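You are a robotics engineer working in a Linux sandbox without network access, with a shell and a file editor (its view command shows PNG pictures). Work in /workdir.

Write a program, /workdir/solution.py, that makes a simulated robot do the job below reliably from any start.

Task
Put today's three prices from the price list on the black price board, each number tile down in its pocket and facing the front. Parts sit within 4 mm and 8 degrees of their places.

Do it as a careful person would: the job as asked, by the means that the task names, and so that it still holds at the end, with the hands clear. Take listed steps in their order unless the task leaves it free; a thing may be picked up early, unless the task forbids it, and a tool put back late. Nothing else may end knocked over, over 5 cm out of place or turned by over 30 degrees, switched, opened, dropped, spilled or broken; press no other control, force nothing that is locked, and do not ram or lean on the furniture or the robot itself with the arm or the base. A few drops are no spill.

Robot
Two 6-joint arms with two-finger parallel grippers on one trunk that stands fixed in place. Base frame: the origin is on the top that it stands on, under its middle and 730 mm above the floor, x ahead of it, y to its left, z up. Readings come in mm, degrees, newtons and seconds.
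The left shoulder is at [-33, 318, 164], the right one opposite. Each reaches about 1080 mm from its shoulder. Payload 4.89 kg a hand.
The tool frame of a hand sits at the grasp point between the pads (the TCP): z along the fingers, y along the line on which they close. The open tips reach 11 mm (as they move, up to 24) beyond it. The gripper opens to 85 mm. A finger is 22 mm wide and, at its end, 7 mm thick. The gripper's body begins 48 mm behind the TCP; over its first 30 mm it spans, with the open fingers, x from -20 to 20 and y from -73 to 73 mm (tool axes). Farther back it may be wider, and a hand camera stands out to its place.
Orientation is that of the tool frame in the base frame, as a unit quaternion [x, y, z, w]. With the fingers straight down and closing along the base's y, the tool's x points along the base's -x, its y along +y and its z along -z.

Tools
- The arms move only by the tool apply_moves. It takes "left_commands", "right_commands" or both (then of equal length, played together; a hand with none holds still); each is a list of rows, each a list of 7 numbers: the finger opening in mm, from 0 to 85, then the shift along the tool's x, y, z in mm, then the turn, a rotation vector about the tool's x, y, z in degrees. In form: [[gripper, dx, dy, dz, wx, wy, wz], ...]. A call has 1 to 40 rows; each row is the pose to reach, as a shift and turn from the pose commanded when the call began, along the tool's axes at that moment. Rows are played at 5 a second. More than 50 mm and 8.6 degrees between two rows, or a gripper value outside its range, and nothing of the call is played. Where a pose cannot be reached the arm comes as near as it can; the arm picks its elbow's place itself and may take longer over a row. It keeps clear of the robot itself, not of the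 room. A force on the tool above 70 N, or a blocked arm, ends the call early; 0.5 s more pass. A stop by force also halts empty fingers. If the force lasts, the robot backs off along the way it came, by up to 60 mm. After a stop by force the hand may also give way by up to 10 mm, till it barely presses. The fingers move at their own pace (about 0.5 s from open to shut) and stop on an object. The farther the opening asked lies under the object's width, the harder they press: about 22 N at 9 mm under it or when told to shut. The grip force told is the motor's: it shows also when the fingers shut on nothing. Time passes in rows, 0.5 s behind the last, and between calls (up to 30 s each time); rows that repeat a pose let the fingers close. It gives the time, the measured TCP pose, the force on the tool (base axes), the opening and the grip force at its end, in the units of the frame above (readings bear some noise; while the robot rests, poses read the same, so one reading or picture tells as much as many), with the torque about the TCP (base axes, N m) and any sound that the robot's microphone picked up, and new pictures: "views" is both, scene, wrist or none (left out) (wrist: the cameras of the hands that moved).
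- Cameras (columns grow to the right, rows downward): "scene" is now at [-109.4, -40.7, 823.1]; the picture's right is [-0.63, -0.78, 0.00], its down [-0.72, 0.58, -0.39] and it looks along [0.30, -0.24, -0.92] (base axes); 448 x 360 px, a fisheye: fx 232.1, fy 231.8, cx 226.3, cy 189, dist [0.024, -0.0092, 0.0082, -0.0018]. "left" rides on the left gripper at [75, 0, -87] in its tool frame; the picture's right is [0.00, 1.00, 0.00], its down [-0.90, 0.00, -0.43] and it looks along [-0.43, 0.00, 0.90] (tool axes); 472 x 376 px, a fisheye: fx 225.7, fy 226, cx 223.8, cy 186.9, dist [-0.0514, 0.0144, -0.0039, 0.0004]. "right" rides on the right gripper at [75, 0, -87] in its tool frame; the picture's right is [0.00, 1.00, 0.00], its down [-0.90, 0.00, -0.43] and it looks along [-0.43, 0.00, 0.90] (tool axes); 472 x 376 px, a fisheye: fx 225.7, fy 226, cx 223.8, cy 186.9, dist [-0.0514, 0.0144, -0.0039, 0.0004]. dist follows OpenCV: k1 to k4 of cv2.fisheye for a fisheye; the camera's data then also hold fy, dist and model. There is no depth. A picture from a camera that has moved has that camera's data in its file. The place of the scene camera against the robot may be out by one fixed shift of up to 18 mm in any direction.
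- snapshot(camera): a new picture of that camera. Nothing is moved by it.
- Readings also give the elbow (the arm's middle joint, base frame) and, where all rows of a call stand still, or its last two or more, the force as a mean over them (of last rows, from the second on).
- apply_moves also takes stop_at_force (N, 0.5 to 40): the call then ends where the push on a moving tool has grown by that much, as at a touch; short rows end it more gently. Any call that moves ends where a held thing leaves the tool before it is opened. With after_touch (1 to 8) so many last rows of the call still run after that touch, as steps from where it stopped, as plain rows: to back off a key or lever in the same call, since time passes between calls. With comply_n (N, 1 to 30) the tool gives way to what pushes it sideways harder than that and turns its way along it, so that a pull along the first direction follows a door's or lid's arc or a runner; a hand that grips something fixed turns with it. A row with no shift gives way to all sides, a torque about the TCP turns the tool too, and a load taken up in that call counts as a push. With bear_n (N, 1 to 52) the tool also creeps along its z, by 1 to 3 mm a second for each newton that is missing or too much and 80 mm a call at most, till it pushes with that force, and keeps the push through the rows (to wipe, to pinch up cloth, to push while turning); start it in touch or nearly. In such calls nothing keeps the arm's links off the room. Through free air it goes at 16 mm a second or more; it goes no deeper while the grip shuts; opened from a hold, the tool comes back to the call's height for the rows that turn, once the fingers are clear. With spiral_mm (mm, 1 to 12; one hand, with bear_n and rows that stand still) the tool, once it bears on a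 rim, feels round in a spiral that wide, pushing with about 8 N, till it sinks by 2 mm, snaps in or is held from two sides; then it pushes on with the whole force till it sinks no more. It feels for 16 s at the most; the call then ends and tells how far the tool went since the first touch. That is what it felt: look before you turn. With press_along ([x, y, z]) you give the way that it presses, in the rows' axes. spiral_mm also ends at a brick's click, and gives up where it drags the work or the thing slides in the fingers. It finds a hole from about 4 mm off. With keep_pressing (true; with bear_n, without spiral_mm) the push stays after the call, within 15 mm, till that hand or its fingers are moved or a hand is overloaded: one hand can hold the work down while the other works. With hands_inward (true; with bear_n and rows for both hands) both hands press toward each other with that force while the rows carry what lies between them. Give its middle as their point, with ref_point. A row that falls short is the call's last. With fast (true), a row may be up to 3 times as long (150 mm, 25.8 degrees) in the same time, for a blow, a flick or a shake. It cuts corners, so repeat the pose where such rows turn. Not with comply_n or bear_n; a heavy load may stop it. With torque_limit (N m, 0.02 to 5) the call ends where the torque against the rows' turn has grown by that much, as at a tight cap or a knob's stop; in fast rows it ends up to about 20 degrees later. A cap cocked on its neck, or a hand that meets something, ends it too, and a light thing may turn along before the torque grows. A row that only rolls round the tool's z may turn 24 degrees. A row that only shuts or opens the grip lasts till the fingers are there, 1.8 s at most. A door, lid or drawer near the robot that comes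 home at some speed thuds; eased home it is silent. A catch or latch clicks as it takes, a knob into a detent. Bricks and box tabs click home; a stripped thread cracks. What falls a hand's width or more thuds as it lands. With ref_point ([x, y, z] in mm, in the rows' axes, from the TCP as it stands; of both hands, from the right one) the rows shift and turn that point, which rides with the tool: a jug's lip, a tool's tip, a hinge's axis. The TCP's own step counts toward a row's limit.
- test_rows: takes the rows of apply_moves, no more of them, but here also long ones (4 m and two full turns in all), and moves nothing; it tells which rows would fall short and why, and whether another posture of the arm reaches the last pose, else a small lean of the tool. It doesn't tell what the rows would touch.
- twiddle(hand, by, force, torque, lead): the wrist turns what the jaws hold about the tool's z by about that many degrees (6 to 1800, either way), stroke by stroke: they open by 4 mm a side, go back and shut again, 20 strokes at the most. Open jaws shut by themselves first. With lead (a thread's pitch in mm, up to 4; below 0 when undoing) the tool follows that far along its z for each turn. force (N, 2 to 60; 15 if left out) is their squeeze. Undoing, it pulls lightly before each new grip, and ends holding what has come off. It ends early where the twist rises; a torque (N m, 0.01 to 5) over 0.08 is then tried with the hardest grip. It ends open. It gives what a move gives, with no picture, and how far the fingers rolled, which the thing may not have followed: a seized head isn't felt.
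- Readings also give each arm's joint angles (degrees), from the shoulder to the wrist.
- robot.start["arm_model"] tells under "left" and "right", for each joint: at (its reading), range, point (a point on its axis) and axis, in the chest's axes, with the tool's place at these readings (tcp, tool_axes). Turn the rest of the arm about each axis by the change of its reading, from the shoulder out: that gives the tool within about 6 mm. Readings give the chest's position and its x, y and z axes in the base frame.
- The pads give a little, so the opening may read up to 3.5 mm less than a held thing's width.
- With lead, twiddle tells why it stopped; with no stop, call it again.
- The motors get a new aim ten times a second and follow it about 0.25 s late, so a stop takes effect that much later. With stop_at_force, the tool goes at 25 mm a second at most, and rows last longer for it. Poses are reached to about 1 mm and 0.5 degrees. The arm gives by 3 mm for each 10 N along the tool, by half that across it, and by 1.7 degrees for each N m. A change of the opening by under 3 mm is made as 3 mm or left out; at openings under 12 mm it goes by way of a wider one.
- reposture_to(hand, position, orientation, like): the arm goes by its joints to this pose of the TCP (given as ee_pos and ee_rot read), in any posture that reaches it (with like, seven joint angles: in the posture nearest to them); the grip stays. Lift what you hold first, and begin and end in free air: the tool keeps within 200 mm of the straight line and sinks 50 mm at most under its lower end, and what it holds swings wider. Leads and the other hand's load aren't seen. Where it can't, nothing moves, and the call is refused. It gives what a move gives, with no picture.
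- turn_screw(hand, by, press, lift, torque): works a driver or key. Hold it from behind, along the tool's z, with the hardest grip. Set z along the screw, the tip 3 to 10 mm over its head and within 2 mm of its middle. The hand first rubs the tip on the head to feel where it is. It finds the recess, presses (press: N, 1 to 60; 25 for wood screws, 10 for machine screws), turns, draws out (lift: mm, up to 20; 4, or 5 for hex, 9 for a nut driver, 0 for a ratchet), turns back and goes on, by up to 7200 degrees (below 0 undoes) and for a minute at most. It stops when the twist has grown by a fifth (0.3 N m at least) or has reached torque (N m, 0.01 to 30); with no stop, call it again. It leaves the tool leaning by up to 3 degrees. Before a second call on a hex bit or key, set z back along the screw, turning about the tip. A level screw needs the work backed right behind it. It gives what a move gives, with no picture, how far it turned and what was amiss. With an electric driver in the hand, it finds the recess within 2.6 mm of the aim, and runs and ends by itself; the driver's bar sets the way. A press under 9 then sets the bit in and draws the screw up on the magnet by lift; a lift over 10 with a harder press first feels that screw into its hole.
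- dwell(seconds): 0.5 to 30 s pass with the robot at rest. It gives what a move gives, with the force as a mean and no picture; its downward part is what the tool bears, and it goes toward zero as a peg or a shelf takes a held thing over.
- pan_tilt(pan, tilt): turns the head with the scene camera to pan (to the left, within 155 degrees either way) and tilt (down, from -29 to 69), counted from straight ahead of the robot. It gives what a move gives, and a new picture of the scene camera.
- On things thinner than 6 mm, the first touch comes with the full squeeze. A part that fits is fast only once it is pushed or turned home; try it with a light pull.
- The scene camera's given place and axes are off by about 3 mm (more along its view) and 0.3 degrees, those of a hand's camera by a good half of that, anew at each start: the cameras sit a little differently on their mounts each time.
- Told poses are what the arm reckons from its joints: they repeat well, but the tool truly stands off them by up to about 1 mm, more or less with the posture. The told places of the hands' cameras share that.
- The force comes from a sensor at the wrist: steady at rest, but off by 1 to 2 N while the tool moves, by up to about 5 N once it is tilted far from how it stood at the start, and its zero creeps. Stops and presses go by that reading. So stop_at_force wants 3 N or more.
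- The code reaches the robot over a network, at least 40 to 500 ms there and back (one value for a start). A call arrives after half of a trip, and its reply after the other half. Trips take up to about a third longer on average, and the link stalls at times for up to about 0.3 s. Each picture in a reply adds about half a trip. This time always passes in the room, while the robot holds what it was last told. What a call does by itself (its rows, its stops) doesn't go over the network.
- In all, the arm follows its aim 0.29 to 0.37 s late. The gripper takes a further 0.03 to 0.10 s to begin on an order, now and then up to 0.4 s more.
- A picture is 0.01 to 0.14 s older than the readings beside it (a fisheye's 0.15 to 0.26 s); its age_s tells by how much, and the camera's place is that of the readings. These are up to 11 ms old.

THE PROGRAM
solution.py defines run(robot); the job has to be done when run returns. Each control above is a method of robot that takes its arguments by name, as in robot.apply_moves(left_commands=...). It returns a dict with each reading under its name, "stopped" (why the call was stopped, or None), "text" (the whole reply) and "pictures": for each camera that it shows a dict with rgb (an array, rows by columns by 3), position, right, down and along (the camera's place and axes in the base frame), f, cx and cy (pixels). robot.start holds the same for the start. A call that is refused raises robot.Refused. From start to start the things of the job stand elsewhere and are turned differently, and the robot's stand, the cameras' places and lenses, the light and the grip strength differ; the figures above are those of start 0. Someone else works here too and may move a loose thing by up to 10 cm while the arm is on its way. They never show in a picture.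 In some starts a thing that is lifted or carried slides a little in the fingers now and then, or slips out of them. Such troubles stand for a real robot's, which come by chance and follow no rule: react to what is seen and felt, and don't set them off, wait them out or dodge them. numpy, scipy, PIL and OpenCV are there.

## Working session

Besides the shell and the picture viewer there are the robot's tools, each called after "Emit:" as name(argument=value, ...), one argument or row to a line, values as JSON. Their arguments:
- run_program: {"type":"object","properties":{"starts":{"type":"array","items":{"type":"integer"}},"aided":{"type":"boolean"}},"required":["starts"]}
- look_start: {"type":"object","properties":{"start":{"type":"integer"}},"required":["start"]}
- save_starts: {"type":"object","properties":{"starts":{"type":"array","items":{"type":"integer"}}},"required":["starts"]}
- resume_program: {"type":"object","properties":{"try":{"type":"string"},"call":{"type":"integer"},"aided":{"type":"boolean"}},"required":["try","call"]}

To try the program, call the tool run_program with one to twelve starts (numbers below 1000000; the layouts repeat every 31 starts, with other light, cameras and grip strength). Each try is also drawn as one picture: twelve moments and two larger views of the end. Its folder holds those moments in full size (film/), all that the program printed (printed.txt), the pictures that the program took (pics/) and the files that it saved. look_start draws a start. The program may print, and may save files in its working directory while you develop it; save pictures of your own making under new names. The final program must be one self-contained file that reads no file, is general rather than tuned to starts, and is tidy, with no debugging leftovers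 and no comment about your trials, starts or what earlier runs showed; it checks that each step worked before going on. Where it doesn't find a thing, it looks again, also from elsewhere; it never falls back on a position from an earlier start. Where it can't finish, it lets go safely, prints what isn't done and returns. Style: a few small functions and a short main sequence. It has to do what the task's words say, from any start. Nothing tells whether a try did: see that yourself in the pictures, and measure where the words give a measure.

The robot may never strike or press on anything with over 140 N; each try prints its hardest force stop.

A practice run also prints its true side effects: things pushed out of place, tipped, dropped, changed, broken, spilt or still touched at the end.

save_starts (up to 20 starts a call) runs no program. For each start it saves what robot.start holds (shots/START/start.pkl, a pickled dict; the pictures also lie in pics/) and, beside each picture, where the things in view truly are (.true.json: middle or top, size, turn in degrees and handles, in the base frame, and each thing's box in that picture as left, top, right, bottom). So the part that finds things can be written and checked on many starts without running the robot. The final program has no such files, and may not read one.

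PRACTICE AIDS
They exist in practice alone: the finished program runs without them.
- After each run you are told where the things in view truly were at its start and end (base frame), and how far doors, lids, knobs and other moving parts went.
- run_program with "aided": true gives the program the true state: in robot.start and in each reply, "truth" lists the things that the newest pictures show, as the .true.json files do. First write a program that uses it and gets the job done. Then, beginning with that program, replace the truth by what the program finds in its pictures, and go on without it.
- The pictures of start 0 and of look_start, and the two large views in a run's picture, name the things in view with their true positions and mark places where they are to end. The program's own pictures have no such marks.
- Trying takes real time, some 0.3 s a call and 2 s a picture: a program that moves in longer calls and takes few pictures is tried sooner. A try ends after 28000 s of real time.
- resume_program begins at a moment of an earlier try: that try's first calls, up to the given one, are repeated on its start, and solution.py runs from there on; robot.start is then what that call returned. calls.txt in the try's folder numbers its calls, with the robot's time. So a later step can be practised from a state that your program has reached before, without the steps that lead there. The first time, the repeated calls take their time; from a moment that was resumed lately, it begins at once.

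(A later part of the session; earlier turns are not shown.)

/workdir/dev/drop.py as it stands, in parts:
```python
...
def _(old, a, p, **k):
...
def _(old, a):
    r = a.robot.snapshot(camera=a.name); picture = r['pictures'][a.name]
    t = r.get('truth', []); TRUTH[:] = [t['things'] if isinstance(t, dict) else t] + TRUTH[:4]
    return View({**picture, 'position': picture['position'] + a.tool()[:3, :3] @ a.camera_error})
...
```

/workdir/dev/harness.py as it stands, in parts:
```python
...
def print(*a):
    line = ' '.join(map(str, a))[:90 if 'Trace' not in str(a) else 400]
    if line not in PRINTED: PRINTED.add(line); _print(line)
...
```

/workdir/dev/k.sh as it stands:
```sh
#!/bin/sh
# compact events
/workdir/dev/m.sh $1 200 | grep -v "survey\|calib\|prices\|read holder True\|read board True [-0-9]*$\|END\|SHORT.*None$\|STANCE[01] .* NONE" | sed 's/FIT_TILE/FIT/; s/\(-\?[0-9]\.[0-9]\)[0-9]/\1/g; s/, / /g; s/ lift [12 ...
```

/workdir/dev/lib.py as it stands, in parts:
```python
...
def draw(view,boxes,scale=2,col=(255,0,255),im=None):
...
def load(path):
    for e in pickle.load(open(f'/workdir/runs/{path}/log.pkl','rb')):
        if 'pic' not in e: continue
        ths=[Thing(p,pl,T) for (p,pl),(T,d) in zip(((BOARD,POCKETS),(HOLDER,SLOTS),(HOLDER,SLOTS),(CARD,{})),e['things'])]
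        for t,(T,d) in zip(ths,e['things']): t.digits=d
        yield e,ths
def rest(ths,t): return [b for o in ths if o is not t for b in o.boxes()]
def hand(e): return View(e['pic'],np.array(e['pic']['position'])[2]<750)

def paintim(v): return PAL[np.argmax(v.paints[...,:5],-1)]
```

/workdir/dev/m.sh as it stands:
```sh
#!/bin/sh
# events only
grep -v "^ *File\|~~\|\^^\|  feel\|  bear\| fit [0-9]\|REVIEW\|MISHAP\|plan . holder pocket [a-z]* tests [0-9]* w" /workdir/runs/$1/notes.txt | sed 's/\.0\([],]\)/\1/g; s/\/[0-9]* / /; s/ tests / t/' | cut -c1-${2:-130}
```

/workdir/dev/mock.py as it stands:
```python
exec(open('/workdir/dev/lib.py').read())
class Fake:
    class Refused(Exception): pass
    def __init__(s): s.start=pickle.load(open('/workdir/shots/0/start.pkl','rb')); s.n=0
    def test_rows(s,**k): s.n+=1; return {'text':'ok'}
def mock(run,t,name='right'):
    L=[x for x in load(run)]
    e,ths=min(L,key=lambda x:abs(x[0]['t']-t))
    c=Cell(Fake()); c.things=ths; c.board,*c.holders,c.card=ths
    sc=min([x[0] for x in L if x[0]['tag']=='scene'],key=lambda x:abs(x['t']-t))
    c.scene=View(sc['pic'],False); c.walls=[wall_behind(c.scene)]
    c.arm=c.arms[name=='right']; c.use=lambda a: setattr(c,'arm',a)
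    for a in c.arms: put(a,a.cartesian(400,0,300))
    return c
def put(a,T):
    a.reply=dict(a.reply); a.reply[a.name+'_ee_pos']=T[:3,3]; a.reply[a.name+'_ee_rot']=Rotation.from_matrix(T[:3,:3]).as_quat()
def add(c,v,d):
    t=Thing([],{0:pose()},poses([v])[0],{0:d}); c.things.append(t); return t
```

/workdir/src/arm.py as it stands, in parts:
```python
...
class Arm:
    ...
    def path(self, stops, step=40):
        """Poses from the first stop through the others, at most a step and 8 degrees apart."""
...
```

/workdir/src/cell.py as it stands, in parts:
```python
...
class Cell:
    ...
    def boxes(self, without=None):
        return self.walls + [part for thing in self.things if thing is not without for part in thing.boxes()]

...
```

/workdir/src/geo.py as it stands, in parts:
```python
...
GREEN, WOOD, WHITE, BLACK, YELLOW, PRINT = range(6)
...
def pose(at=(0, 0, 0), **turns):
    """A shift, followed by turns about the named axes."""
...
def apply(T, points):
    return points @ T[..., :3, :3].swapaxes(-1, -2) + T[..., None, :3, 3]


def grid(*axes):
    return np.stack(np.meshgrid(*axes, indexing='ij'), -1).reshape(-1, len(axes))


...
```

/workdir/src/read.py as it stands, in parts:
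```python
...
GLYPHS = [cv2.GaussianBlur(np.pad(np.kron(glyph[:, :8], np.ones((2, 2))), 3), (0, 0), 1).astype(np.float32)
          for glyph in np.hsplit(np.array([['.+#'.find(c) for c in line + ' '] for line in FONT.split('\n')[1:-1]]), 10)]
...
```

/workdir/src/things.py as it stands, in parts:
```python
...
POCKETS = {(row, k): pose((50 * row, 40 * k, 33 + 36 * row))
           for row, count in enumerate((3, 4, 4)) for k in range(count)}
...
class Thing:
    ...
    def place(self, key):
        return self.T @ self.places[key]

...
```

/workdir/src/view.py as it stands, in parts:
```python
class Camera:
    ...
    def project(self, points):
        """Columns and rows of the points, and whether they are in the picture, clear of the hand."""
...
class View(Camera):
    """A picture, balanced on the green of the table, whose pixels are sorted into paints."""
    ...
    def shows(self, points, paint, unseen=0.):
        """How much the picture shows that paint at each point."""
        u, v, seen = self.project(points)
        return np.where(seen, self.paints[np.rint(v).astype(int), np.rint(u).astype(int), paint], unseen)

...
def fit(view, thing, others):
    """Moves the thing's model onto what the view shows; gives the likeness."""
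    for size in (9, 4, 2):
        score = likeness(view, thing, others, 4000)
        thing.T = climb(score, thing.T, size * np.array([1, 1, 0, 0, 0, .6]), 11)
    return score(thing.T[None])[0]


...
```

Emit:
run_program(
  starts=[186,187,196,197,208,210,215,205,212,188,195,198],
  aided=true,
)

```text
start 186: the program ran to its end; ended at 863 s after 679 calls; force stops 0; side effects: none; picture: runs/022_start186/film.png
truly, at the start (base frame, mm): number two tile middle [178.0, 144.0, 32.0], turned -93.0 degrees; number five tile middle [273.0, -351.0, 32.0], turned -70.0 degrees; number zero tile middle [235.0, 187.0, 32.0], turned -93.0 degrees; number one tile middle [180.0, 189.0, 32.0], turned -93.0 degrees; number nine tile middle [170.0, -389.0, 32.0], turned -70.0 degrees; number zero tile middle [233.0, 142.0, 32.0], turned -93.0 degrees; number zero tile middle [230.0, 97.0, 32.0], turned -93.0 degrees; number eight tile middle [253.0, -454.0, 32.0], turned -70.0 degrees; number seven tile middle [237.0, -412.0, 32.0], turned -70.0 degrees; number five tile middle [289.0, -393.0, 32.0], turned -70.0 degrees; price list middle [578.0, -98.0, 133.0], turned -98.0 degrees
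truly, at the end (base frame, mm): number two tile middle [337.0, -128.0, 105.0], turned -90.0 degrees; number four tile middle [337.0, -168.0, 105.0], turned -90.0 degrees; number five tile middle [337.0, -208.0, 105.0], turned -90.0 degrees; number zero tile middle [337.0, -248.0, 105.0], turned -90.0 degrees; number one tile middle [287.0, -128.0, 69.0], turned -90.0 degrees; number nine tile middle [287.0, -168.0, 69.0], turned -90.0 degrees; number zero tile middle [287.0, -208.0, 69.0], turned -90.0 degrees; number zero tile middle [287.0, -248.0, 69.0], turned -90.0 degrees; number eight tile middle [237.0, -168.0, 33.0], turned -90.0 degrees; number seven tile middle [237.0, -208.0, 33.0], turned -90.0 degrees; number five tile middle [237.0, -248.0, 33.0], turned -90.0 degrees
end 863 1094

start 187: the program ran to its end; ended at 1101 s after 691 calls; force stops 0; side effects: none; picture: runs/022_start187/film.png
truly, at the start (base frame, mm): number two tile middle [382.0, 136.0, 32.0], turned -100.0 degrees; number four tile middle [327.0, 146.0, 32.0], turned -100.0 degrees; number five tile middle [381.0, -326.0, 32.0], turned -90.0 degrees; number zero tile middle [443.0, 171.0, 32.0], turned -100.0 degrees; number one tile middle [389.0, 181.0, 32.0], turned -100.0 degrees; number nine tile middle [271.0, -325.0, 32.0], turned -90.0 degrees; number zero tile middle [436.0, 127.0, 32.0], turned -100.0 degrees; number zero tile middle [428.0, 83.0, 32.0], turned -100.0 degrees; number eight tile middle [325.0, -415.0, 32.0], turned -90.0 degrees; number seven tile middle [326.0, -370.0, 32.0], turned -90.0 degrees; number five tile middle [381.0, -371.0, 32.0], turned -90.0 degrees; number three tile middle [374.0, 92.0, 32.0], turned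 -100.0 degrees; number six tile middle [380.0, -416.0, 32.0], turned -90.0 degrees; tile holder middle [382.0, 136.0, 9.0], turned -100.0 degrees; price list middle [586.0, -209.0, 133.0], turned -98.0 degrees; number three tile middle [335.0, 190.0, 32.0], turned -100.0 degrees
truly, at the end (base frame, mm): number two tile middle [337.0, -128.0, 105.0], turned -90.0 degrees; number four tile middle [337.0, -168.0, 105.0], turned -90.0 degrees; number five tile middle [337.0, -208.0, 105.0], turned -90.0 degrees; number zero tile middle [337.0, -248.0, 105.0], turned -90.0 degrees; number one tile middle [287.0, -128.0, 69.0], turned -90.0 degrees; number nine tile middle [287.0, -168.0, 69.0], turned -90.0 degrees; number zero tile middle [287.0, -208.0, 69.0], turned -90.0 degrees; number zero tile middle [287.0, -248.0, 69.0], turned -90.0 degrees; number eight tile middle [237.0, -168.0, 33.0], turned -90.0 degrees; number seven tile middle [237.0, -208.0, 33.0], turned -90.0 degrees; number five tile middle [237.0, -248.0, 33.0], turned -90.0 degrees
end 1100 1313

start 196: the program ran to its end; ended at 2106 s after 1375 calls; force stops 0; side effects: none; picture: runs/022_start196/film.png
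truly, at the start (base frame, mm): number two tile middle [227.0, 73.0, 32.0], turned -98.0 degrees; number four tile middle [172.0, 80.0, 32.0], turned -98.0 degrees; number five tile middle [299.0, -466.0, 32.0], turned -79.0 degrees; number zero tile middle [287.0, 110.0, 32.0], turned -98.0 degrees; number one tile middle [233.0, 117.0, 32.0], turned -98.0 degrees; number nine tile middle [191.0, -486.0, 32.0], turned -79.0 degrees; number zero tile middle [281.0, 65.0, 32.0], turned -98.0 degrees; number zero tile middle [275.0, 20.0, 32.0], turned -98.0 degrees; number eight tile middle [262.0, -564.0, 32.0], turned -79.0 degrees; number seven tile middle [253.0, -520.0, 32.0], turned -79.0 degrees; number five tile middle [308.0, -510.0, 32.0], turned -79.0 degrees; price list middle [503.0, -123.0, 133.0], turned -88.0 degrees; number three tile middle [220.0, 28.0, 32.0], turned -98.0 degrees
truly, at the end (base frame, mm): number two tile middle [337.0, -228.0, 105.0], turned -90.0 degrees; number four tile middle [337.0, -269.0, 105.0], turned -90.0 degrees; number five tile middle [337.0, -308.0, 105.0], turned -90.0 degrees; number zero tile middle [337.0, -348.0, 105.0], turned -90.0 degrees; number one tile middle [286.0, -228.0, 69.0], turned -90.0 degrees; number nine tile middle [287.0, -268.0, 69.0], turned -90.0 degrees; number zero tile middle [287.0, -309.0, 69.0], turned -91.0 degrees; number zero tile middle [286.0, -349.0, 69.0], turned -90.0 degrees; number eight tile middle [237.0, -268.0, 33.0], turned -90.0 degrees; number five tile middle [237.0, -348.0, 33.0], turned -90.0 degrees; mill rotor middle [420.0, 535.0, 66.0], turned -90.0 degrees
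Setback: there is no tile with a 7
The prices are not all set: these pockets (row from the front, place from the right) are n
end 2104 2346

start 197: the program ran to its end; ended at 1886 s after 1671 calls; force stops 0; side effects: none; picture: runs/022_start197/film.png
truly, at the start (base frame, mm): number two tile middle [85.0, 218.0, 32.0], turned -99.0 degrees; number four tile middle [30.0, 227.0, 32.0], turned -99.0 degrees; number five tile middle [266.0, -299.0, 32.0], turned -64.0 degrees; number zero tile middle [146.0, 254.0, 32.0], turned -99.0 degrees; number one tile middle [92.0, 263.0, 32.0], turned -99.0 degrees; number nine tile middle [167.0, -348.0, 32.0], turned -64.0 degrees; number zero tile middle [139.0, 210.0, 32.0], turned -99.0 degrees; number zero tile middle [132.0, 165.0, 32.0], turned -99.0 degrees; number eight tile middle [256.0, -404.0, 32.0], turned -64.0 degrees; number seven tile middle [236.0, -364.0, 32.0], turned -64.0 degrees; number five tile middle [286.0, -340.0, 32.0], turned -64.0 degrees; number six tile middle [306.0, -380.0, 32.0], turned -64.0 degrees; price list middle [383.0, 2.0, 133.0], turned -79.0 degrees; tile holder middle [236.0, -364.0, 9.0], turned -64.0 degrees; number six tile middle [217.0, -323.0, 32.0], turned -64.0 degrees
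truly, at the end (base frame, mm): number two tile middle [187.0, -78.0, 105.0], turned -90.0 degrees; number four tile middle [187.0, -118.0, 105.0], turned -90.0 degrees; number five tile middle [187.0, -158.0, 105.0], turned -90.0 degrees; number zero tile middle [187.0, -198.0, 105.0], turned -90.0 degrees; number one tile middle [137.0, -78.0, 69.0], turned -89.0 degrees; number nine tile middle [137.0, -118.0, 69.0], turned -90.0 degrees; number zero tile middle [137.0, -158.0, 69.0], turned -89.0 degrees; number zero tile middle [137.0, -198.0, 69.0], turned -90.0 degrees; number eight tile middle [87.0, -118.0, 33.0], turned -90.0 degrees; number seven tile middle [87.0, -158.0, 33.0], turned -90.0 degrees; number five tile middle [87.0, -198.0, 33.0], turned -90.0 degrees
Setback: a tile is out of reach
Setback: there is no tile with a 0
end 1886 2443

start 208: the program ran to its end; ended at 992 s after 784 calls; force stops 0; side effects: none; picture: runs/022_start208/film.png
truly, at the start (base frame, mm): number two tile middle [262.0, 69.0, 32.0], turned -93.0 degrees; number four tile middle [207.0, 72.0, 32.0], turned -93.0 degrees; number five tile middle [317.0, -425.0, 32.0], turned -60.0 degrees; number zero tile middle [319.0, 111.0, 32.0], turned -93.0 degrees; number one tile middle [264.0, 114.0, 32.0], turned -93.0 degrees; number nine tile middle [222.0, -480.0, 32.0], turned -60.0 degrees; number zero tile middle [317.0, 66.0, 32.0], turned -93.0 degrees; number zero tile middle [314.0, 21.0, 32.0], turned -93.0 degrees; number eight tile middle [314.0, -531.0, 32.0], turned -60.0 degrees; number seven tile middle [292.0, -492.0, 32.0], turned -60.0 degrees; number five tile middle [340.0, -464.0, 32.0], turned -60.0 degrees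; number six tile middle [362.0, -504.0, 32.0], turned -60.0 degrees; price list middle [576.0, -217.0, 133.0], turned -98.0 degrees; number six tile middle [270.0, -453.0, 32.0], turned -60.0 degrees; number three tile middle [259.0, 24.0, 32.0], turned -93.0 degrees; tile holder middle [292.0, -492.0, 9.0], turned -60.0 degrees
truly, at the end (base frame, mm): number two tile middle [337.0, -228.0, 105.0], turned -90.0 degrees; number four tile middle [337.0, -268.0, 105.0], turned -90.0 degrees; number five tile middle [337.0, -308.0, 105.0], turned -90.0 degrees; number zero tile middle [337.0, -348.0, 105.0], turned -90.0 degrees; number one tile middle [287.0, -228.0, 69.0], turned -90.0 degrees; number nine tile middle [287.0, -268.0, 69.0], turned -90.0 degrees; number zero tile middle [287.0, -308.0, 69.0], turned -90.0 degrees; number zero tile middle [287.0, -348.0, 69.0], turned -90.0 degrees; number eight tile middle [237.0, -268.0, 33.0], turned -90.0 degrees; number seven tile middle [237.0, -308.0, 33.0], turned -90.0 degrees; number five tile middle [237.0, -348.0, 33.0], turned -90.0 degrees; mill rotor middle [420.0, 535.0, 66.0], turned -90.0 degrees
end 992 1278

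start 210: the program ran to its end; ended at 2563 s after 5272 calls; force stops 0; side effects: none; picture: runs/022_start210/film.png
truly, at the start (base frame, mm): number two tile middle [254.0, 17.0, 32.0], turned -62.0 degrees; number four tile middle [205.0, -8.0, 32.0], turned -62.0 degrees; number five tile middle [358.0, -523.0, 32.0], turned -88.0 degrees; number zero tile middle [282.0, 82.0, 32.0], turned -62.0 degrees; number one tile middle [233.0, 57.0, 32.0], turned -62.0 degrees; number nine tile middle [248.0, -527.0, 32.0], turned -88.0 degrees; number zero tile middle [303.0, 43.0, 32.0], turned -62.0 degrees; number zero tile middle [324.0, 3.0, 32.0], turned -62.0 degrees; number eight tile middle [307.0, -615.0, 32.0], turned -88.0 degrees; number seven tile middle [305.0, -570.0, 32.0], turned -88.0 degrees; number five tile middle [360.0, -568.0, 32.0], turned -88.0 degrees; price list middle [524.0, -208.0, 133.0], turned -93.0 degrees; number three tile middle [275.0, -23.0, 32.0], turned -62.0 degrees; tile holder middle [254.0, 17.0, 9.0], turned -62.0 degrees
truly, at the end (base frame, mm): number two tile middle [287.0, -278.0, 105.0], turned -89.0 degrees; number four tile middle [287.0, -318.0, 105.0], turned -90.0 degrees; number five tile middle [287.0, -358.0, 105.0], turned -90.0 degrees; number zero tile middle [287.0, -398.0, 105.0], turned -90.0 degrees; number one tile middle [237.0, -278.0, 69.0], turned -90.0 degrees; number nine tile middle [237.0, -318.0, 69.0], turned -90.0 degrees; number zero tile middle [237.0, -358.0, 69.0], turned -90.0 degrees; number zero tile middle [237.0, -398.0, 69.0], turned -90.0 degrees; number eight tile middle [187.0, -318.0, 33.0], turned -90.0 degrees; number seven tile middle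 [187.0, -358.0, 33.0], turned -90.0 degrees; number five tile middle [187.0, -398.0, 33.0], turned -90.0 degrees; mill rotor middle [370.0, 485.0, 66.0], turned -90.0 degrees
end 2563 4763

start 215: the program ran to its end; ended at 2347 s after 5649 calls; force stops 0; side effects: none; picture: runs/022_start215/film.png
truly, at the start (base frame, mm): number two tile middle [190.0, 45.0, 32.0], turned -117.0 degrees; number four tile middle [141.0, 70.0, 32.0], turned -117.0 degrees; number five tile middle [280.0, -459.0, 32.0], turned -87.0 degrees; number zero tile middle [259.0, 61.0, 32.0], turned -117.0 degrees; number one tile middle [210.0, 86.0, 32.0], turned -117.0 degrees; number nine tile middle [170.0, -464.0, 32.0], turned -87.0 degrees; number zero tile middle [239.0, 21.0, 32.0], turned -117.0 degrees; number zero tile middle [219.0, -20.0, 32.0], turned -117.0 degrees; number eight tile middle [229.0, -552.0, 32.0], turned -87.0 degrees; number seven tile middle [227.0, -507.0, 32.0], turned -87.0 degrees; number five tile middle [282.0, -504.0, 32.0], turned -87.0 degrees; price list middle [510.0, -152.0, 133.0], turned -94.0 degrees; number three tile middle [170.0, 5.0, 32.0], turned -117.0 degrees; tile holder middle [190.0, 45.0, 9.0], turned -117.0 degrees; number three tile middle [161.0, 110.0, 32.0], turned -117.0 degrees
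truly, at the end (base frame, mm): number two tile middle [336.0, -228.0, 105.0], turned -90.0 degrees; number four tile middle [336.0, -268.0, 105.0], turned -90.0 degrees; number five tile middle [337.0, -309.0, 105.0], turned -90.0 degrees; number zero tile middle [337.0, -349.0, 105.0], turned -90.0 degrees; number one tile middle [287.0, -229.0, 69.0], turned -90.0 degrees; number nine tile middle [287.0, -268.0, 69.0], turned -90.0 degrees; number zero tile middle [287.0, -308.0, 69.0], turned -90.0 degrees; number zero tile middle [287.0, -348.0, 69.0], turned -90.0 degrees; number eight tile middle [237.0, -265.0, 38.0], turned -90.0 degrees; number seven tile middle [236.0, -308.0, 33.0], turned -90.0 degrees; number five tile middle [237.0, -348.0, 33.0], turned -90.0 degrees; mill rotor middle [420.0, 535.0, 66.0], turned -90.0 degrees
Setback: there is no tile with a 9
end 2347 4883

start 205: the program ran to its end; ended at 1526 s after 969 calls; force stops 0; side effects: none; picture: runs/022_start205/film.png
truly, at the start (base frame, mm): number two tile middle [109.0, 211.0, 32.0], turned -123.0 degrees; number four tile middle [63.0, 241.0, 32.0], turned -123.0 degrees; number five tile middle [281.0, -269.0, 32.0], turned -79.0 degrees; number zero tile middle [179.0, 218.0, 32.0], turned -123.0 degrees; number one tile middle [133.0, 248.0, 32.0], turned -123.0 degrees; number nine tile middle [173.0, -290.0, 32.0], turned -79.0 degrees; number zero tile middle [155.0, 180.0, 32.0], turned -123.0 degrees; number zero tile middle [130.0, 143.0, 32.0], turned -123.0 degrees; number eight tile middle [245.0, -368.0, 32.0], turned -79.0 degrees; number seven tile middle [236.0, -324.0, 32.0], turned -79.0 degrees; number five tile middle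 [290.0, -313.0, 32.0], turned -79.0 degrees; price list middle [388.0, 6.0, 133.0], turned -76.0 degrees; number six tile middle [299.0, -357.0, 32.0], turned -79.0 degrees; number six tile middle [227.0, -279.0, 32.0], turned -79.0 degrees; tile holder middle [236.0, -324.0, 9.0], turned -79.0 degrees
truly, at the end (base frame, mm): number two tile middle [187.0, -78.0, 105.0], turned -90.0 degrees; number four tile middle [187.0, -118.0, 105.0], turned -90.0 degrees; number five tile middle [187.0, -158.0, 105.0], turned -90.0 degrees; number zero tile middle [187.0, -198.0, 105.0], turned -90.0 degrees; number one tile middle [137.0, -78.0, 69.0], turned -90.0 degrees; number nine tile middle [137.0, -118.0, 69.0], turned -90.0 degrees; number zero tile middle [137.0, -158.0, 69.0], turned -90.0 degrees; number zero tile middle [137.0, -198.0, 69.0], turned -90.0 degrees; number eight tile middle [87.0, -118.0, 33.0], turned -91.0 degrees; number seven tile middle [87.0, -158.0, 33.0], turned -90.0 degrees; number five tile middle [87.0, -198.0, 33.0], turned -90.0 degrees
end 1526 1849

start 212: the program ran to its end; ended at 1109 s after 866 calls; force stops 0; side effects: none; picture: runs/022_start212/film.png
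truly, at the start (base frame, mm): number two tile middle [208.0, 67.0, 32.0], turned -99.0 degrees; number four tile middle [154.0, 75.0, 32.0], turned -99.0 degrees; number five tile middle [423.0, -398.0, 32.0], turned -100.0 degrees; number zero tile middle [269.0, 103.0, 32.0], turned -99.0 degrees; number one tile middle [215.0, 112.0, 32.0], turned -99.0 degrees; number nine tile middle [314.0, -379.0, 32.0], turned -100.0 degrees; number zero tile middle [263.0, 59.0, 32.0], turned -99.0 degrees; number zero tile middle [256.0, 14.0, 32.0], turned -99.0 degrees; number eight tile middle [353.0, -477.0, 32.0], turned -100.0 degrees; number seven tile middle [361.0, -433.0, 32.0], turned -100.0 degrees; number five tile middle [415.0, -442.0, 32.0], turned -100.0 degrees; price list middle [489.0, -52.0, 133.0], turned -86.0 degrees; number three tile middle [202.0, 23.0, 32.0], turned -99.0 degrees; tile holder middle [208.0, 67.0, 9.0], turned -98.0 degrees; number three tile middle [161.0, 120.0, 32.0], turned -99.0 degrees; number six tile middle [408.0, -486.0, 32.0], turned -100.0 degrees
truly, at the end (base frame, mm): number two tile middle [337.0, -178.0, 105.0], turned -90.0 degrees; number four tile middle [337.0, -218.0, 105.0], turned -90.0 degrees; number five tile middle [337.0, -259.0, 105.0], turned -90.0 degrees; number zero tile middle [337.0, -298.0, 105.0], turned -89.0 degrees; number one tile middle [287.0, -178.0, 69.0], turned -90.0 degrees; number nine tile middle [313.0, -379.0, 32.0], turned -100.0 degrees; number zero tile middle [286.0, -258.0, 69.0], turned -90.0 degrees; number zero tile middle [286.0, -299.0, 69.0], turned -90.0 degrees; number eight tile middle [237.0, -218.0, 33.0], turned -90.0 degrees; number seven tile middle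 [237.0, -258.0, 33.0], turned -90.0 degrees; number five tile middle [237.0, -298.0, 33.0], turned -90.0 degrees
Setback: there is no tile with a 9
The prices are not all set: these pockets (row from the front, place from the right) are n
end 1109 1447

start 188: the program ran to its end; ended at 914 s after 582 calls; force stops 0; side effects: none; picture: runs/022_start188/film.png
truly, at the start (base frame, mm): number two tile middle [269.0, 45.0, 32.0], turned -128.0 degrees; number four tile middle [225.0, 78.0, 32.0], turned -128.0 degrees; number five tile middle [382.0, -509.0, 32.0], turned -120.0 degrees; number zero tile middle [340.0, 47.0, 32.0], turned -128.0 degrees; number one tile middle [296.0, 80.0, 32.0], turned -128.0 degrees; number nine tile middle [287.0, -455.0, 32.0], turned -120.0 degrees; number zero tile middle [312.0, 11.0, 32.0], turned -128.0 degrees; number zero tile middle [285.0, -25.0, 32.0], turned -128.0 degrees; number eight tile middle [290.0, -560.0, 32.0], turned -120.0 degrees; number seven tile middle [312.0, -521.0, 32.0], turned -120.0 degrees; number five tile middle [360.0, -548.0, 32.0], turned -120.0 degrees; number six tile middle [335.0, -482.0, 32.0], turned -120.0 degrees; number six tile middle [338.0, -588.0, 32.0], turned -120.0 degrees; tile holder middle [312.0, -521.0, 9.0], turned -120.0 degrees; number three tile middle [241.0, 9.0, 32.0], turned -128.0 degrees; tile holder middle [269.0, 45.0, 9.0], turned -128.0 degrees
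truly, at the end (base frame, mm): number two tile middle [337.0, -228.0, 105.0], turned -90.0 degrees; number four tile middle [337.0, -268.0, 105.0], turned -90.0 degrees; number five tile middle [337.0, -308.0, 105.0], turned -90.0 degrees; number zero tile middle [337.0, -348.0, 105.0], turned -90.0 degrees; number one tile middle [287.0, -228.0, 69.0], turned -90.0 degrees; number nine tile middle [287.0, -268.0, 69.0], turned -90.0 degrees; number zero tile middle [287.0, -308.0, 69.0], turned -89.0 degrees; number zero tile middle [287.0, -348.0, 69.0], turned -90.0 degrees; number eight tile middle [237.0, -268.0, 33.0], turned -90.0 degrees; number seven tile middle [237.0, -308.0, 33.0], turned -90.0 degrees; number five tile middle [237.0, -348.0, 33.0], turned -90.0 degrees; mill rotor middle [420.0, 535.0, 66.0], turned -90.0 degrees
end 914 1117

start 195: the program ran to its end; ended at 850 s after 510 calls; force stops 0; side effects: none; picture: runs/022_start195/film.png
truly, at the start (base frame, mm): number two tile middle [363.0, 163.0, 32.0], turned -95.0 degrees; number four tile middle [308.0, 167.0, 32.0], turned -95.0 degrees; number five tile middle [395.0, -345.0, 32.0], turned -79.0 degrees; number zero tile middle [422.0, 203.0, 32.0], turned -95.0 degrees; number one tile middle [367.0, 208.0, 32.0], turned -95.0 degrees; number nine tile middle [287.0, -366.0, 32.0], turned -79.0 degrees; number zero tile middle [418.0, 158.0, 32.0], turned -95.0 degrees; number zero tile middle [414.0, 113.0, 32.0], turned -95.0 degrees; number eight tile middle [359.0, -444.0, 32.0], turned -79.0 degrees; number seven tile middle [350.0, -400.0, 32.0], turned -79.0 degrees; number five tile middle [404.0, -389.0, 32.0], turned -79.0 degrees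; price list middle [582.0, -47.0, 133.0], turned -90.0 degrees; number three tile middle [360.0, 118.0, 32.0], turned -95.0 degrees; number six tile middle [413.0, -433.0, 32.0], turned -79.0 degrees; tile holder middle [363.0, 163.0, 9.0], turned -95.0 degrees; number three tile middle [312.0, 212.0, 32.0], turned -95.0 degrees
truly, at the end (base frame, mm): number two tile middle [337.0, -129.0, 105.0], turned -90.0 degrees; number four tile middle [337.0, -168.0, 105.0], turned -90.0 degrees; number five tile middle [337.0, -208.0, 105.0], turned -90.0 degrees; number zero tile middle [337.0, -248.0, 105.0], turned -90.0 degrees; number one tile middle [287.0, -128.0, 69.0], turned -90.0 degrees; number nine tile middle [287.0, -168.0, 69.0], turned -90.0 degrees; number zero tile middle [286.0, -208.0, 69.0], turned -90.0 degrees; number zero tile middle [287.0, -248.0, 69.0], turned -90.0 degrees; number eight tile middle [237.0, -168.0, 33.0], turned -90.0 degrees; number seven tile middle [237.0, -208.0, 33.0], turned -90.0 degrees; number five tile middle [237.0, -249.0, 33.0], turned -90.0 degrees
end 850 1038

start 198: the program ran to its end; ended at 745 s after 450 calls; force stops 0; side effects: none; picture: runs/022_start198/film.png
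truly, at the start (base frame, mm): number two tile middle [304.0, 50.0, 32.0], turned -123.0 degrees; number four tile middle [258.0, 80.0, 32.0], turned -123.0 degrees; number five tile middle [433.0, -471.0, 32.0], turned -84.0 degrees; number zero tile middle [375.0, 59.0, 32.0], turned -123.0 degrees; number one tile middle [328.0, 88.0, 32.0], turned -123.0 degrees; number nine tile middle [324.0, -483.0, 32.0], turned -84.0 degrees; number zero tile middle [350.0, 21.0, 32.0], turned -123.0 degrees; number zero tile middle [326.0, -17.0, 32.0], turned -123.0 degrees; number eight tile middle [389.0, -567.0, 32.0], turned -84.0 degrees; number seven tile middle [384.0, -522.0, 32.0], turned -84.0 degrees; number five tile middle [438.0, -516.0, 32.0], turned -84.0 degrees; price list middle [579.0, -174.0, 133.0], turned -94.0 degrees; number three tile middle [280.0, 13.0, 32.0], turned -123.0 degrees; tile holder middle [304.0, 50.0, 9.0], turned -123.0 degrees; number three tile middle [282.0, 118.0, 32.0], turned -123.0 degrees
truly, at the end (base frame, mm): number two tile middle [336.0, -228.0, 105.0], turned -90.0 degrees; number four tile middle [337.0, -268.0, 105.0], turned -90.0 degrees; number five tile middle [337.0, -309.0, 105.0], turned -90.0 degrees; number zero tile middle [337.0, -348.0, 105.0], turned -90.0 degrees; number one tile middle [287.0, -229.0, 69.0], turned -90.0 degrees; number nine tile middle [287.0, -268.0, 69.0], turned -90.0 degrees; number zero tile middle [287.0, -308.0, 69.0], turned -90.0 degrees; number zero tile middle [287.0, -349.0, 69.0], turned -90.0 degrees; number eight tile middle [237.0, -269.0, 33.0], turned -90.0 degrees; number seven tile middle [237.0, -308.0, 33.0], turned -90.0 degrees; number five tile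 middle [237.0, -348.0, 33.0], turned -90.0 degrees; mill rotor middle [420.0, 535.0, 66.0], turned -90.0 degrees
end 745 928
```

```bash
cd /workdir; dev/k.sh 022_start212 150 | tail -12; grep "read holder" runs/022_start212/notes.txt; echo; dev/k.sh 022_start196 150 | head -24
```

```text
399 5 tile pocket right t11 w 5.0 slant 15 [236 -298 33]
448 SETBACK there is no tile with a 9
498 DROP right [308 -222 170]
538 FIT 47 5 [302 -249 71] [306 -189 81] [0 0 1] 329  TRUE {('zero' 306 -189 83 -94 0) ('nine' 313 -379 32 -100 0)}
560 FIT 52 5 [306 -189 71] [306 -189 74] [0 0 1] 309  TRUE {('zero' 306 -189 83 -94 0) ('nine' 313 -379 32 -100 0)}  turned [0 -0 1] 0
580 0 tile pocket left t1 NONE
587 0 tile STANCE0 right t4 w 32.0 slant 0 [315 225 25]
646 FIT 57 5 [315 225 15] [314 225 25] [0 0 1] 672  TRUE {('zero' 315 225 25 -47 0) ('nine' 313 -379 32 -100 0)}  turned [0 0 1] 0
646 0 tile pocket left t3 w 5.0 slant 0 [286 -298 69]
984 SETBACK there is no tile with a 9
1099 SETBACK there is no tile with a 9

48/11 read holder True -43321000
99/14 read holder True ---876655
918/91 read holder True --33-----
984/96 read holder True -----66--
1033/103 read holder True --33-----
1099/108 read holder True -----66--


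137 7 holder pocket right t38 NONE
137 7 holder STANCE0 right t7 w 5.0 slant 15 [345 -660 25]
209 FIT 21 5 [345 -660 15] [346 -659 25] [0 0 1] 704  TRUE {('seven' 346 -660 25 -45 0)}  turned [0 -0 1] 7
209 7 tile pocket right t15 w 5.0 slant 15 [237 -308 33]
248 DROP right [290 -342 170]
300 FIT 27 5 [280 -332 71] [210 -423 2] [1 0 0] 1412  TRUE {('seven' 211 -422 3 77 90)}
350 FIT 32 5 [210 -423 15] [210 -421 2] [1 0 0] 1368  TRUE {('seven' 211 -422 3 77 90)}  turned [1 -0 0] None
413 None tile STANCE2 left t65 w 50.0 slant 15 [120 -195 2]
506 FIT 38 5 [211 -417 15] [210 -422 2] [1 0 0] 1378  TRUE {('seven' 211 -422 3 77 90)}  turned [1 -0 -0] None
574 None tile STANCE2 left t111 w 50.0 slant 30 [120 -195 2]
680 FIT 43 5 [120 -195 15] [120 -196 2] [1 0 0] 1403  TRUE {('seven' 120 -196 3 -44 90)}  turned [1 0 0] None
680 None tile STANCE0 right t13 w 32.0 slant 45 [555 -570 25]
715 DROP right [478 -359 210]
758 FIT 49 5 [477 -359 15] [422 -296 20] [0.4 0.8 0.0] 285  TRUE {('seven' 650 -390 3 -39 90)}
785 FIT 54 5 [422 -296 15] [423 -310 -6] [0.4 0.8 0.0] 235  TRUE {('seven' 650 -390 3 -39 90)}  turned [0.4 -0.8 0.0] None
874 None tile STANCE2 left t2 NONE
889 DRAG [423 -310 -6] False
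898 None holder STANCE0 right t36 w 5.0 slant 45 [255 -675 25]
968 FIT 60 5 [255 -675 15] [255 -684 25] [0 0 1] 632  TRUE {('nine' 255 -685 25 -90 0)}  turned [-0 0 1] 9
968 SETBACK there is no tile with a 7
1012 5 holder pocket right t43 NONE
1012 5 holder STANCE0 right t3 w 5.0 slant 0 [480 -540 25]
1079 FIT 67 5 [480 -540 15] [481 -539 25] [0 0 1] 687  TRUE {('seven' 650 -390 3 -39 90) ('five' 480 -540 25 -45 0)}  turned [-0 -0 1] 5
```

```bash
cd /workdir; dev/k.sh 022_start215 140 | head -44; grep "read board" runs/022_start215/notes.txt
```

```text
120 7 holder pocket right t36 NONE
120 7 holder STANCE0 right t13 w 5.0 slant 15 [390 -555 25]
176 FIT 20 5 [390 -555 15] [389 -554 25] [0 0 1] 609  TRUE {('seven' 390 -555 25 135 0)}  turned [0 0 1] 7
176 7 tile pocket right t9 w 5.0 slant 15 [237 -307 33]
219 8 holder pocket right t36 NONE
219 8 holder STANCE0 right t7 w 5.0 slant 15 [255 -675 25]
270 FIT 26 5 [255 -675 15] [255 -677 19] [0 0 1] 596  TRUE {('eight' 255 -677 25 -90 0)}  turned [0 0 1] 8
270 8 tile pocket right t3 w 5.0 slant 0 [237 -267 33]
311 5 holder pocket right t44 NONE
311 5 holder STANCE0 right t3 w 5.0 slant 0 [390 -555 25]
360 FIT 32 5 [390 -555 15] [389 -555 25] [0 0 1] 607  TRUE {('five' 390 -555 25 -45 0) ('eight' 237 -265 38 -90 8)}  turned [-0 0 1] 5
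360 5 tile pocket right t36 NONE
360 5 tile STANCE0 right t3 w 5.0 slant 0 [360 60 25]
397 DROP right [385 31 290]
433 FIT 38 5 [360 60 15] [359 65 2] [1 0 0] 1409  TRUE {('eight' 237 -265 38 -90 8) ('five' 358 64 3 43 90)}  turned [-1 0 0] 5
460 5 tile STANCE2 left t20 w 32.0 slant 0 [525 210 2]
505 FIT 43 5 [525 210 15] [525 209 2] [1 0 0] 1412  TRUE {('eight' 237 -265 38 -90 8) ('five' 524 210 3 90 90)}  turned [-1 0 0] 5
505 5 tile STANCE0 left t3 w 32.0 slant 45 [390 180 25]
559 FIT 48 5 [390 180 15] [389 181 25] [0 0 1] 556  TRUE {('eight' 237 -265 38 -90 8) ('five' 389 180 25 90 0)}  turned [0 0 1] 5
559 5 tile pocket left t3 w 5.0 slant 0 [237 -347 33]
627 None holder STANCE0 right t44 w 32.0 slant 30 [255 -675 25]
705 FIT 55 5 [178 -463 33] [171 -464 27] [0 0 1] 374  TRUE {('eight' 237 -265 38 -90 8) ('nine' 170 -464 32 -87 0)}  turned [-0 0 1] None
802 None tile STANCE2 left t2 NONE
1141 DRAG [171 -464 27] False
1528 None holder STANCE0 right t28 w 32.0 slant 15 [420 -495 25]
1573 FIT 61 5 [420 -495 15] [420 -495 25] [0 0 1] 566  TRUE {('eight' 237 -265 38 -90 8) ('six' 421 -496 25 -133 0)}  turned [-0 -0 1] 6
1573 SETBACK there is no tile with a 9
2025 FIT 95 5 [171 -464 33] [171 -463 28] [0 0 1] 467  TRUE {('nine' 171 -464 32 -87 0) ('eight' 237 -265 38 -90 8)}  turned [0 0 1] None
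2089 FIT 100 5 [420 -495 15] [422 -495 25] [0 0 1] 548  TRUE {('eight' 237 -265 38 -90 8) ('six' 421 -496 25 -133 0)}  turned [-0 0 -1] 9
2089 9 tile STANCE1 right t14 w 5.0 slant 45 [465 -660 16]
2148 FIT 105 5 [465 -660 15] [464 -660 16] [0 1 0] 548  TRUE {('eight' 237 -265 38 -90 8) ('six' 465 -660 16 90 90)}  turned [0 1 -0] 9
2148 9 tile STANCE0 right t3 w 5.0 slant 45 [360 -660 25]
2174 DROP right [384 -669 111]
2216 FIT 111 5 [379 -671 15] [392 -718 2] [1 0 0] 1320  TRUE {('six' 394 -718 3 42 90) ('eight' 237 -265 38 -90 8)}  turned [-1 0 0] 6
2216 None tile STANCE0 right t53 w 32.0 slant 45 [255 -675 25]
2284 FIT 116 5 [255 -675 15] [255 -673 19] [0 0 1] 595  TRUE {('eight' 237 -265 38 -90 8) ('nine' 255 -673 25 -180 0) ('six' 287 -550 32 -89
2284 9 tile pocket right t3 w 5.0 slant 0 [286 -267 69]

627/67 read board True 578--------
1704/265 read board True 57800-1----
1861/271 read board True 57800-10542
2336/339 read board True 57800910542
```

```bash
cd /workdir; export OMP_NUM_THREADS=1 OPENBLAS_NUM_THREADS=1; awk -F/ '$1>=270 && $1<=311' runs/022_start215/notes.txt | grep "feel\|bear\|SHORT" | cut -c1-120; grep "read holder" runs/022_start215/notes.txt | head -2; awk -F/ '$1>=80 && $1<=99' runs/022_start212/notes.txt | cut -c1-80; ls runs/022_start215/pics | sed -n '60,64p'; cat > dev/w14.py <<'E'
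exec(open('/workdir/dev/mock.py').read())
L=list(load('022_start212')); ims=[]
idx=[i for i,x in enumerate(L) if x[0]['tag']=='holder' and 80<x[0]['t']<100]
for i in idx[:3]:
    e,ths=L[i]; v=hand(e); t=min(ths[1:3],key=lambda t:t.T[1,3]); fit(v,t,rest(ths,t))
    P=apply(t.place((-1,1)),grid([-2.5], (-9, 0, 9), (10, 15, 20))); u,w,s=v.project(P); print(i,s.mean(),[round(float(v.shows(P,p).mean()),2) for p in (WOOD,GREEN,WHITE,BLACK)])
    im=draw(v,t.boxes(),3); pm=cv2.resize(paintim(v),None,fx=3,fy=3,interpolation=0); c=(float(u.mean()*3),float(w.mean()*3))
    ims+=[cv2.getRectSubPix(x,(260,260),c) for x in (im,pm)]
cv2.imwrite('dev/out.png',np.hstack(ims))
E
python dev/w14.py
```

```text
285/31   feel [1.0, -0.19, -0.17] 30.1 None
305/31   feel [0.67, -0.31, 7.51] 4.8 stopped in row 15 (r
307/31   bear None [0.0, -0.2, -2.2] 4.8 None
51/10 read holder True -43321000
113/14 read holder True --N87N655
94/13 fit 17 holder 0.83 [358.5, -432.0, -9.8] d [-14.4, -10.6, -0.7]
99/14 fit 18 holder 0.85 [360.7, -432.6, -10.1] d [2.2, -0.6, -0.3]
99/14 read holder True ---876655
382_right.png
396_right.json
396_right.png
399_right.json
399_right.png
17 1.0 [0.19, 0.0, 0.81, 0.0]
18 1.0 [0.93, 0.0, 0.07, 0.0]
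```

View /workdir/dev/out.png

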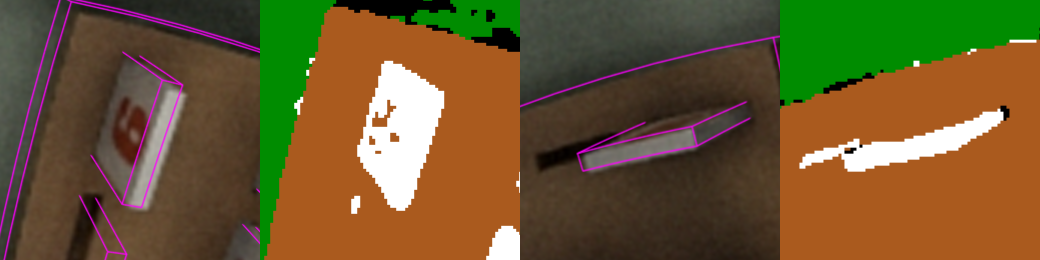

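```bash
cd /workdir; export OMP_NUM_THREADS=1 OPENBLAS_NUM_THREADS=1; cat runs/022_start215/pics/396_right.json | tr -d ' \n' | cut -c1-420; echo; cat > dev/w15.py <<'E'
exec(open('/workdir/dev/mock.py').read())
import json,re
PR=dict(zip(POCKETS,map(int,'24501900875'[::-1]))); CT=np.array([[0,1,0],[-.903,0,-.43],[-.43,0,.903]]); out=[]
for run in sorted(glob.glob('/workdir/runs/02[012]*')):
    calls={int(l.split()[0]):float(l.split()[1]) for l in open(run+'/calls.txt') if l[0].isdigit()}
    pics=sorted((calls.get(int(os.path.basename(p).split('_')[0]),0),p) for p in glob.glob(run+'/pics/*_[lr]*.png'))
    err={}; last=''
    for l in open(run+'/notes.txt'):
        w=l.split()
        if len(w)>2 and w[1]=='calib':
            a,b=re.findall(r'\[.*?\]',l); err[w[2]]=np.array(eval(a)); b=eval(b); B=pose((b[0],b[1],0),z=b[2])
        if 'read board' in l:
            t=float(w[0].split('/')[0]); tp,p=[x for x in pics if x[0]<=t+.6][-1]
            c=json.load(open(p[:-4]+'.json')); c['rgb']=cv2.imread(p)[...,::-1]
            R=np.array([c[k] for k in ('right','down','along')]).T@CT
            v=View(dict(c,position=c['position']+R@err['left' if 'left' in p else 'right']))
            for (k,T),ch,old in zip(POCKETS.items(),w[-1],last or '-'*11):
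                if ch=='-' or old!='-': continue
                front=B@T@pose((-2.5,0,7.5)); d=(front[:3,3]-v.eye)@front[:3,:3]; d/=norm(d)
                if d[0]<.31 or abs(d[1])>.75: continue
                face=v.face(front,np.arange(19,-20,-1.),np.arange(25,-26,-1.)); m=cv2.matchTemplate(1-face[...,1]/face[...,0],GLYPHS[PR[k]],cv2.TM_CCOEFF_NORMED)
                r,cc=np.unravel_index(m.argmax(),m.shape); out.append((int(run[-3:]),PR[k],d[0],8.5-cc,8.5-r,m.max(),m[6:12,6:12].max(),m[7:11,7:11].max()))
            last=w[-1]
a=np.array(out); print(len(a)); print('dy',np.unique(a[:,3],return_counts=True)); print('dz',np.unique(a[:,4],return_counts=True))
print('fail +-2.5',(a[:,6]<.87).sum(),'+-1.5',(a[:,7]<.87).sum(),'free',(a[:,5]<.87).sum()); np.set_printoptions(suppress=True); print(a[a[:,6]<.88].round(2)[:24])
E
python dev/w15.py 2>&1 | tail -32; grep -h -B1 "bear None" runs/02[012]*/notes.txt | grep feel | sed 's/.*, \(-\?[0-9.]*\)\].*/\1/' | awk '{c[int($1+.5)-2]++} END{for(k in c) printf "%s:%s ",k,c[k]}'
```

```text
{"position":[258.1,-554.1,203.0],"right":[1.0,-0.0005,-0.0011],"down":[-0.0,-0.9034,0.4288],"along":[-0.0013,-0.4288,-0.9034],"f":225.7,"cx":223.8,"cy":186.9,"fy":226.0,"dist":[-0.0514,0.0144,-0.0039,0.0004],"model":"fisheye","age_s":0.201}

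17
dy (array([-6.5, -5.5, -3.5,  5.5,  7.5,  8.5]), array([ 1,  1,  1,  1,  2, 11]))
dz (array([-7.5, -6.5, -1.5, -0.5,  2.5,  3.5,  8.5]), array([ 1,  1,  1,  1,  1,  1, 11]))
fail +-2.5 17 +-1.5 17 free 17
[[181.     0.     0.54   8.5    8.5    0.     0.     0.  ]
 [181.     4.     0.65   8.5    8.5    0.     0.     0.  ]
 [181.     2.     0.71   8.5    8.5    0.     0.     0.  ]
 [182.     0.     0.69   8.5    8.5    0.     0.     0.  ]
 [182.     5.     0.73   8.5    8.5    0.     0.     0.  ]
 [182.     4.     0.77   8.5    8.5    0.     0.     0.  ]
 [182.     2.     0.81   8.5    8.5    0.     0.     0.  ]
 [185.     0.     0.36   5.5   -7.5    0.32   0.    -0.05]
 [185.     5.     0.32   7.5   -6.5    0.33   0.04  -0.05]
 [196.     0.     0.41  -3.5    2.5    0.15   0.12   0.06]
 [196.     5.     0.35  -5.5    3.5    0.07   0.     0.  ]
 [197.     5.     0.42   8.5    8.5    0.     0.     0.  ]
 [197.     4.     0.47   8.5    8.5    0.     0.     0.  ]
 [197.     2.     0.51   8.5    8.5    0.     0.     0.  ]
 [215.     0.     0.44   7.5   -1.5    0.15   0.1    0.07]
 [215.     5.     0.38  -6.5   -0.5    0.02   0.     0.  ]
 [215.     4.     0.32   8.5    8.5    0.     0.     0.  ]]
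0:83 4:5 5:2 10:1 -1:6 8:2 3:5 16:1 6:4 2:1 1:16 9:1 
```

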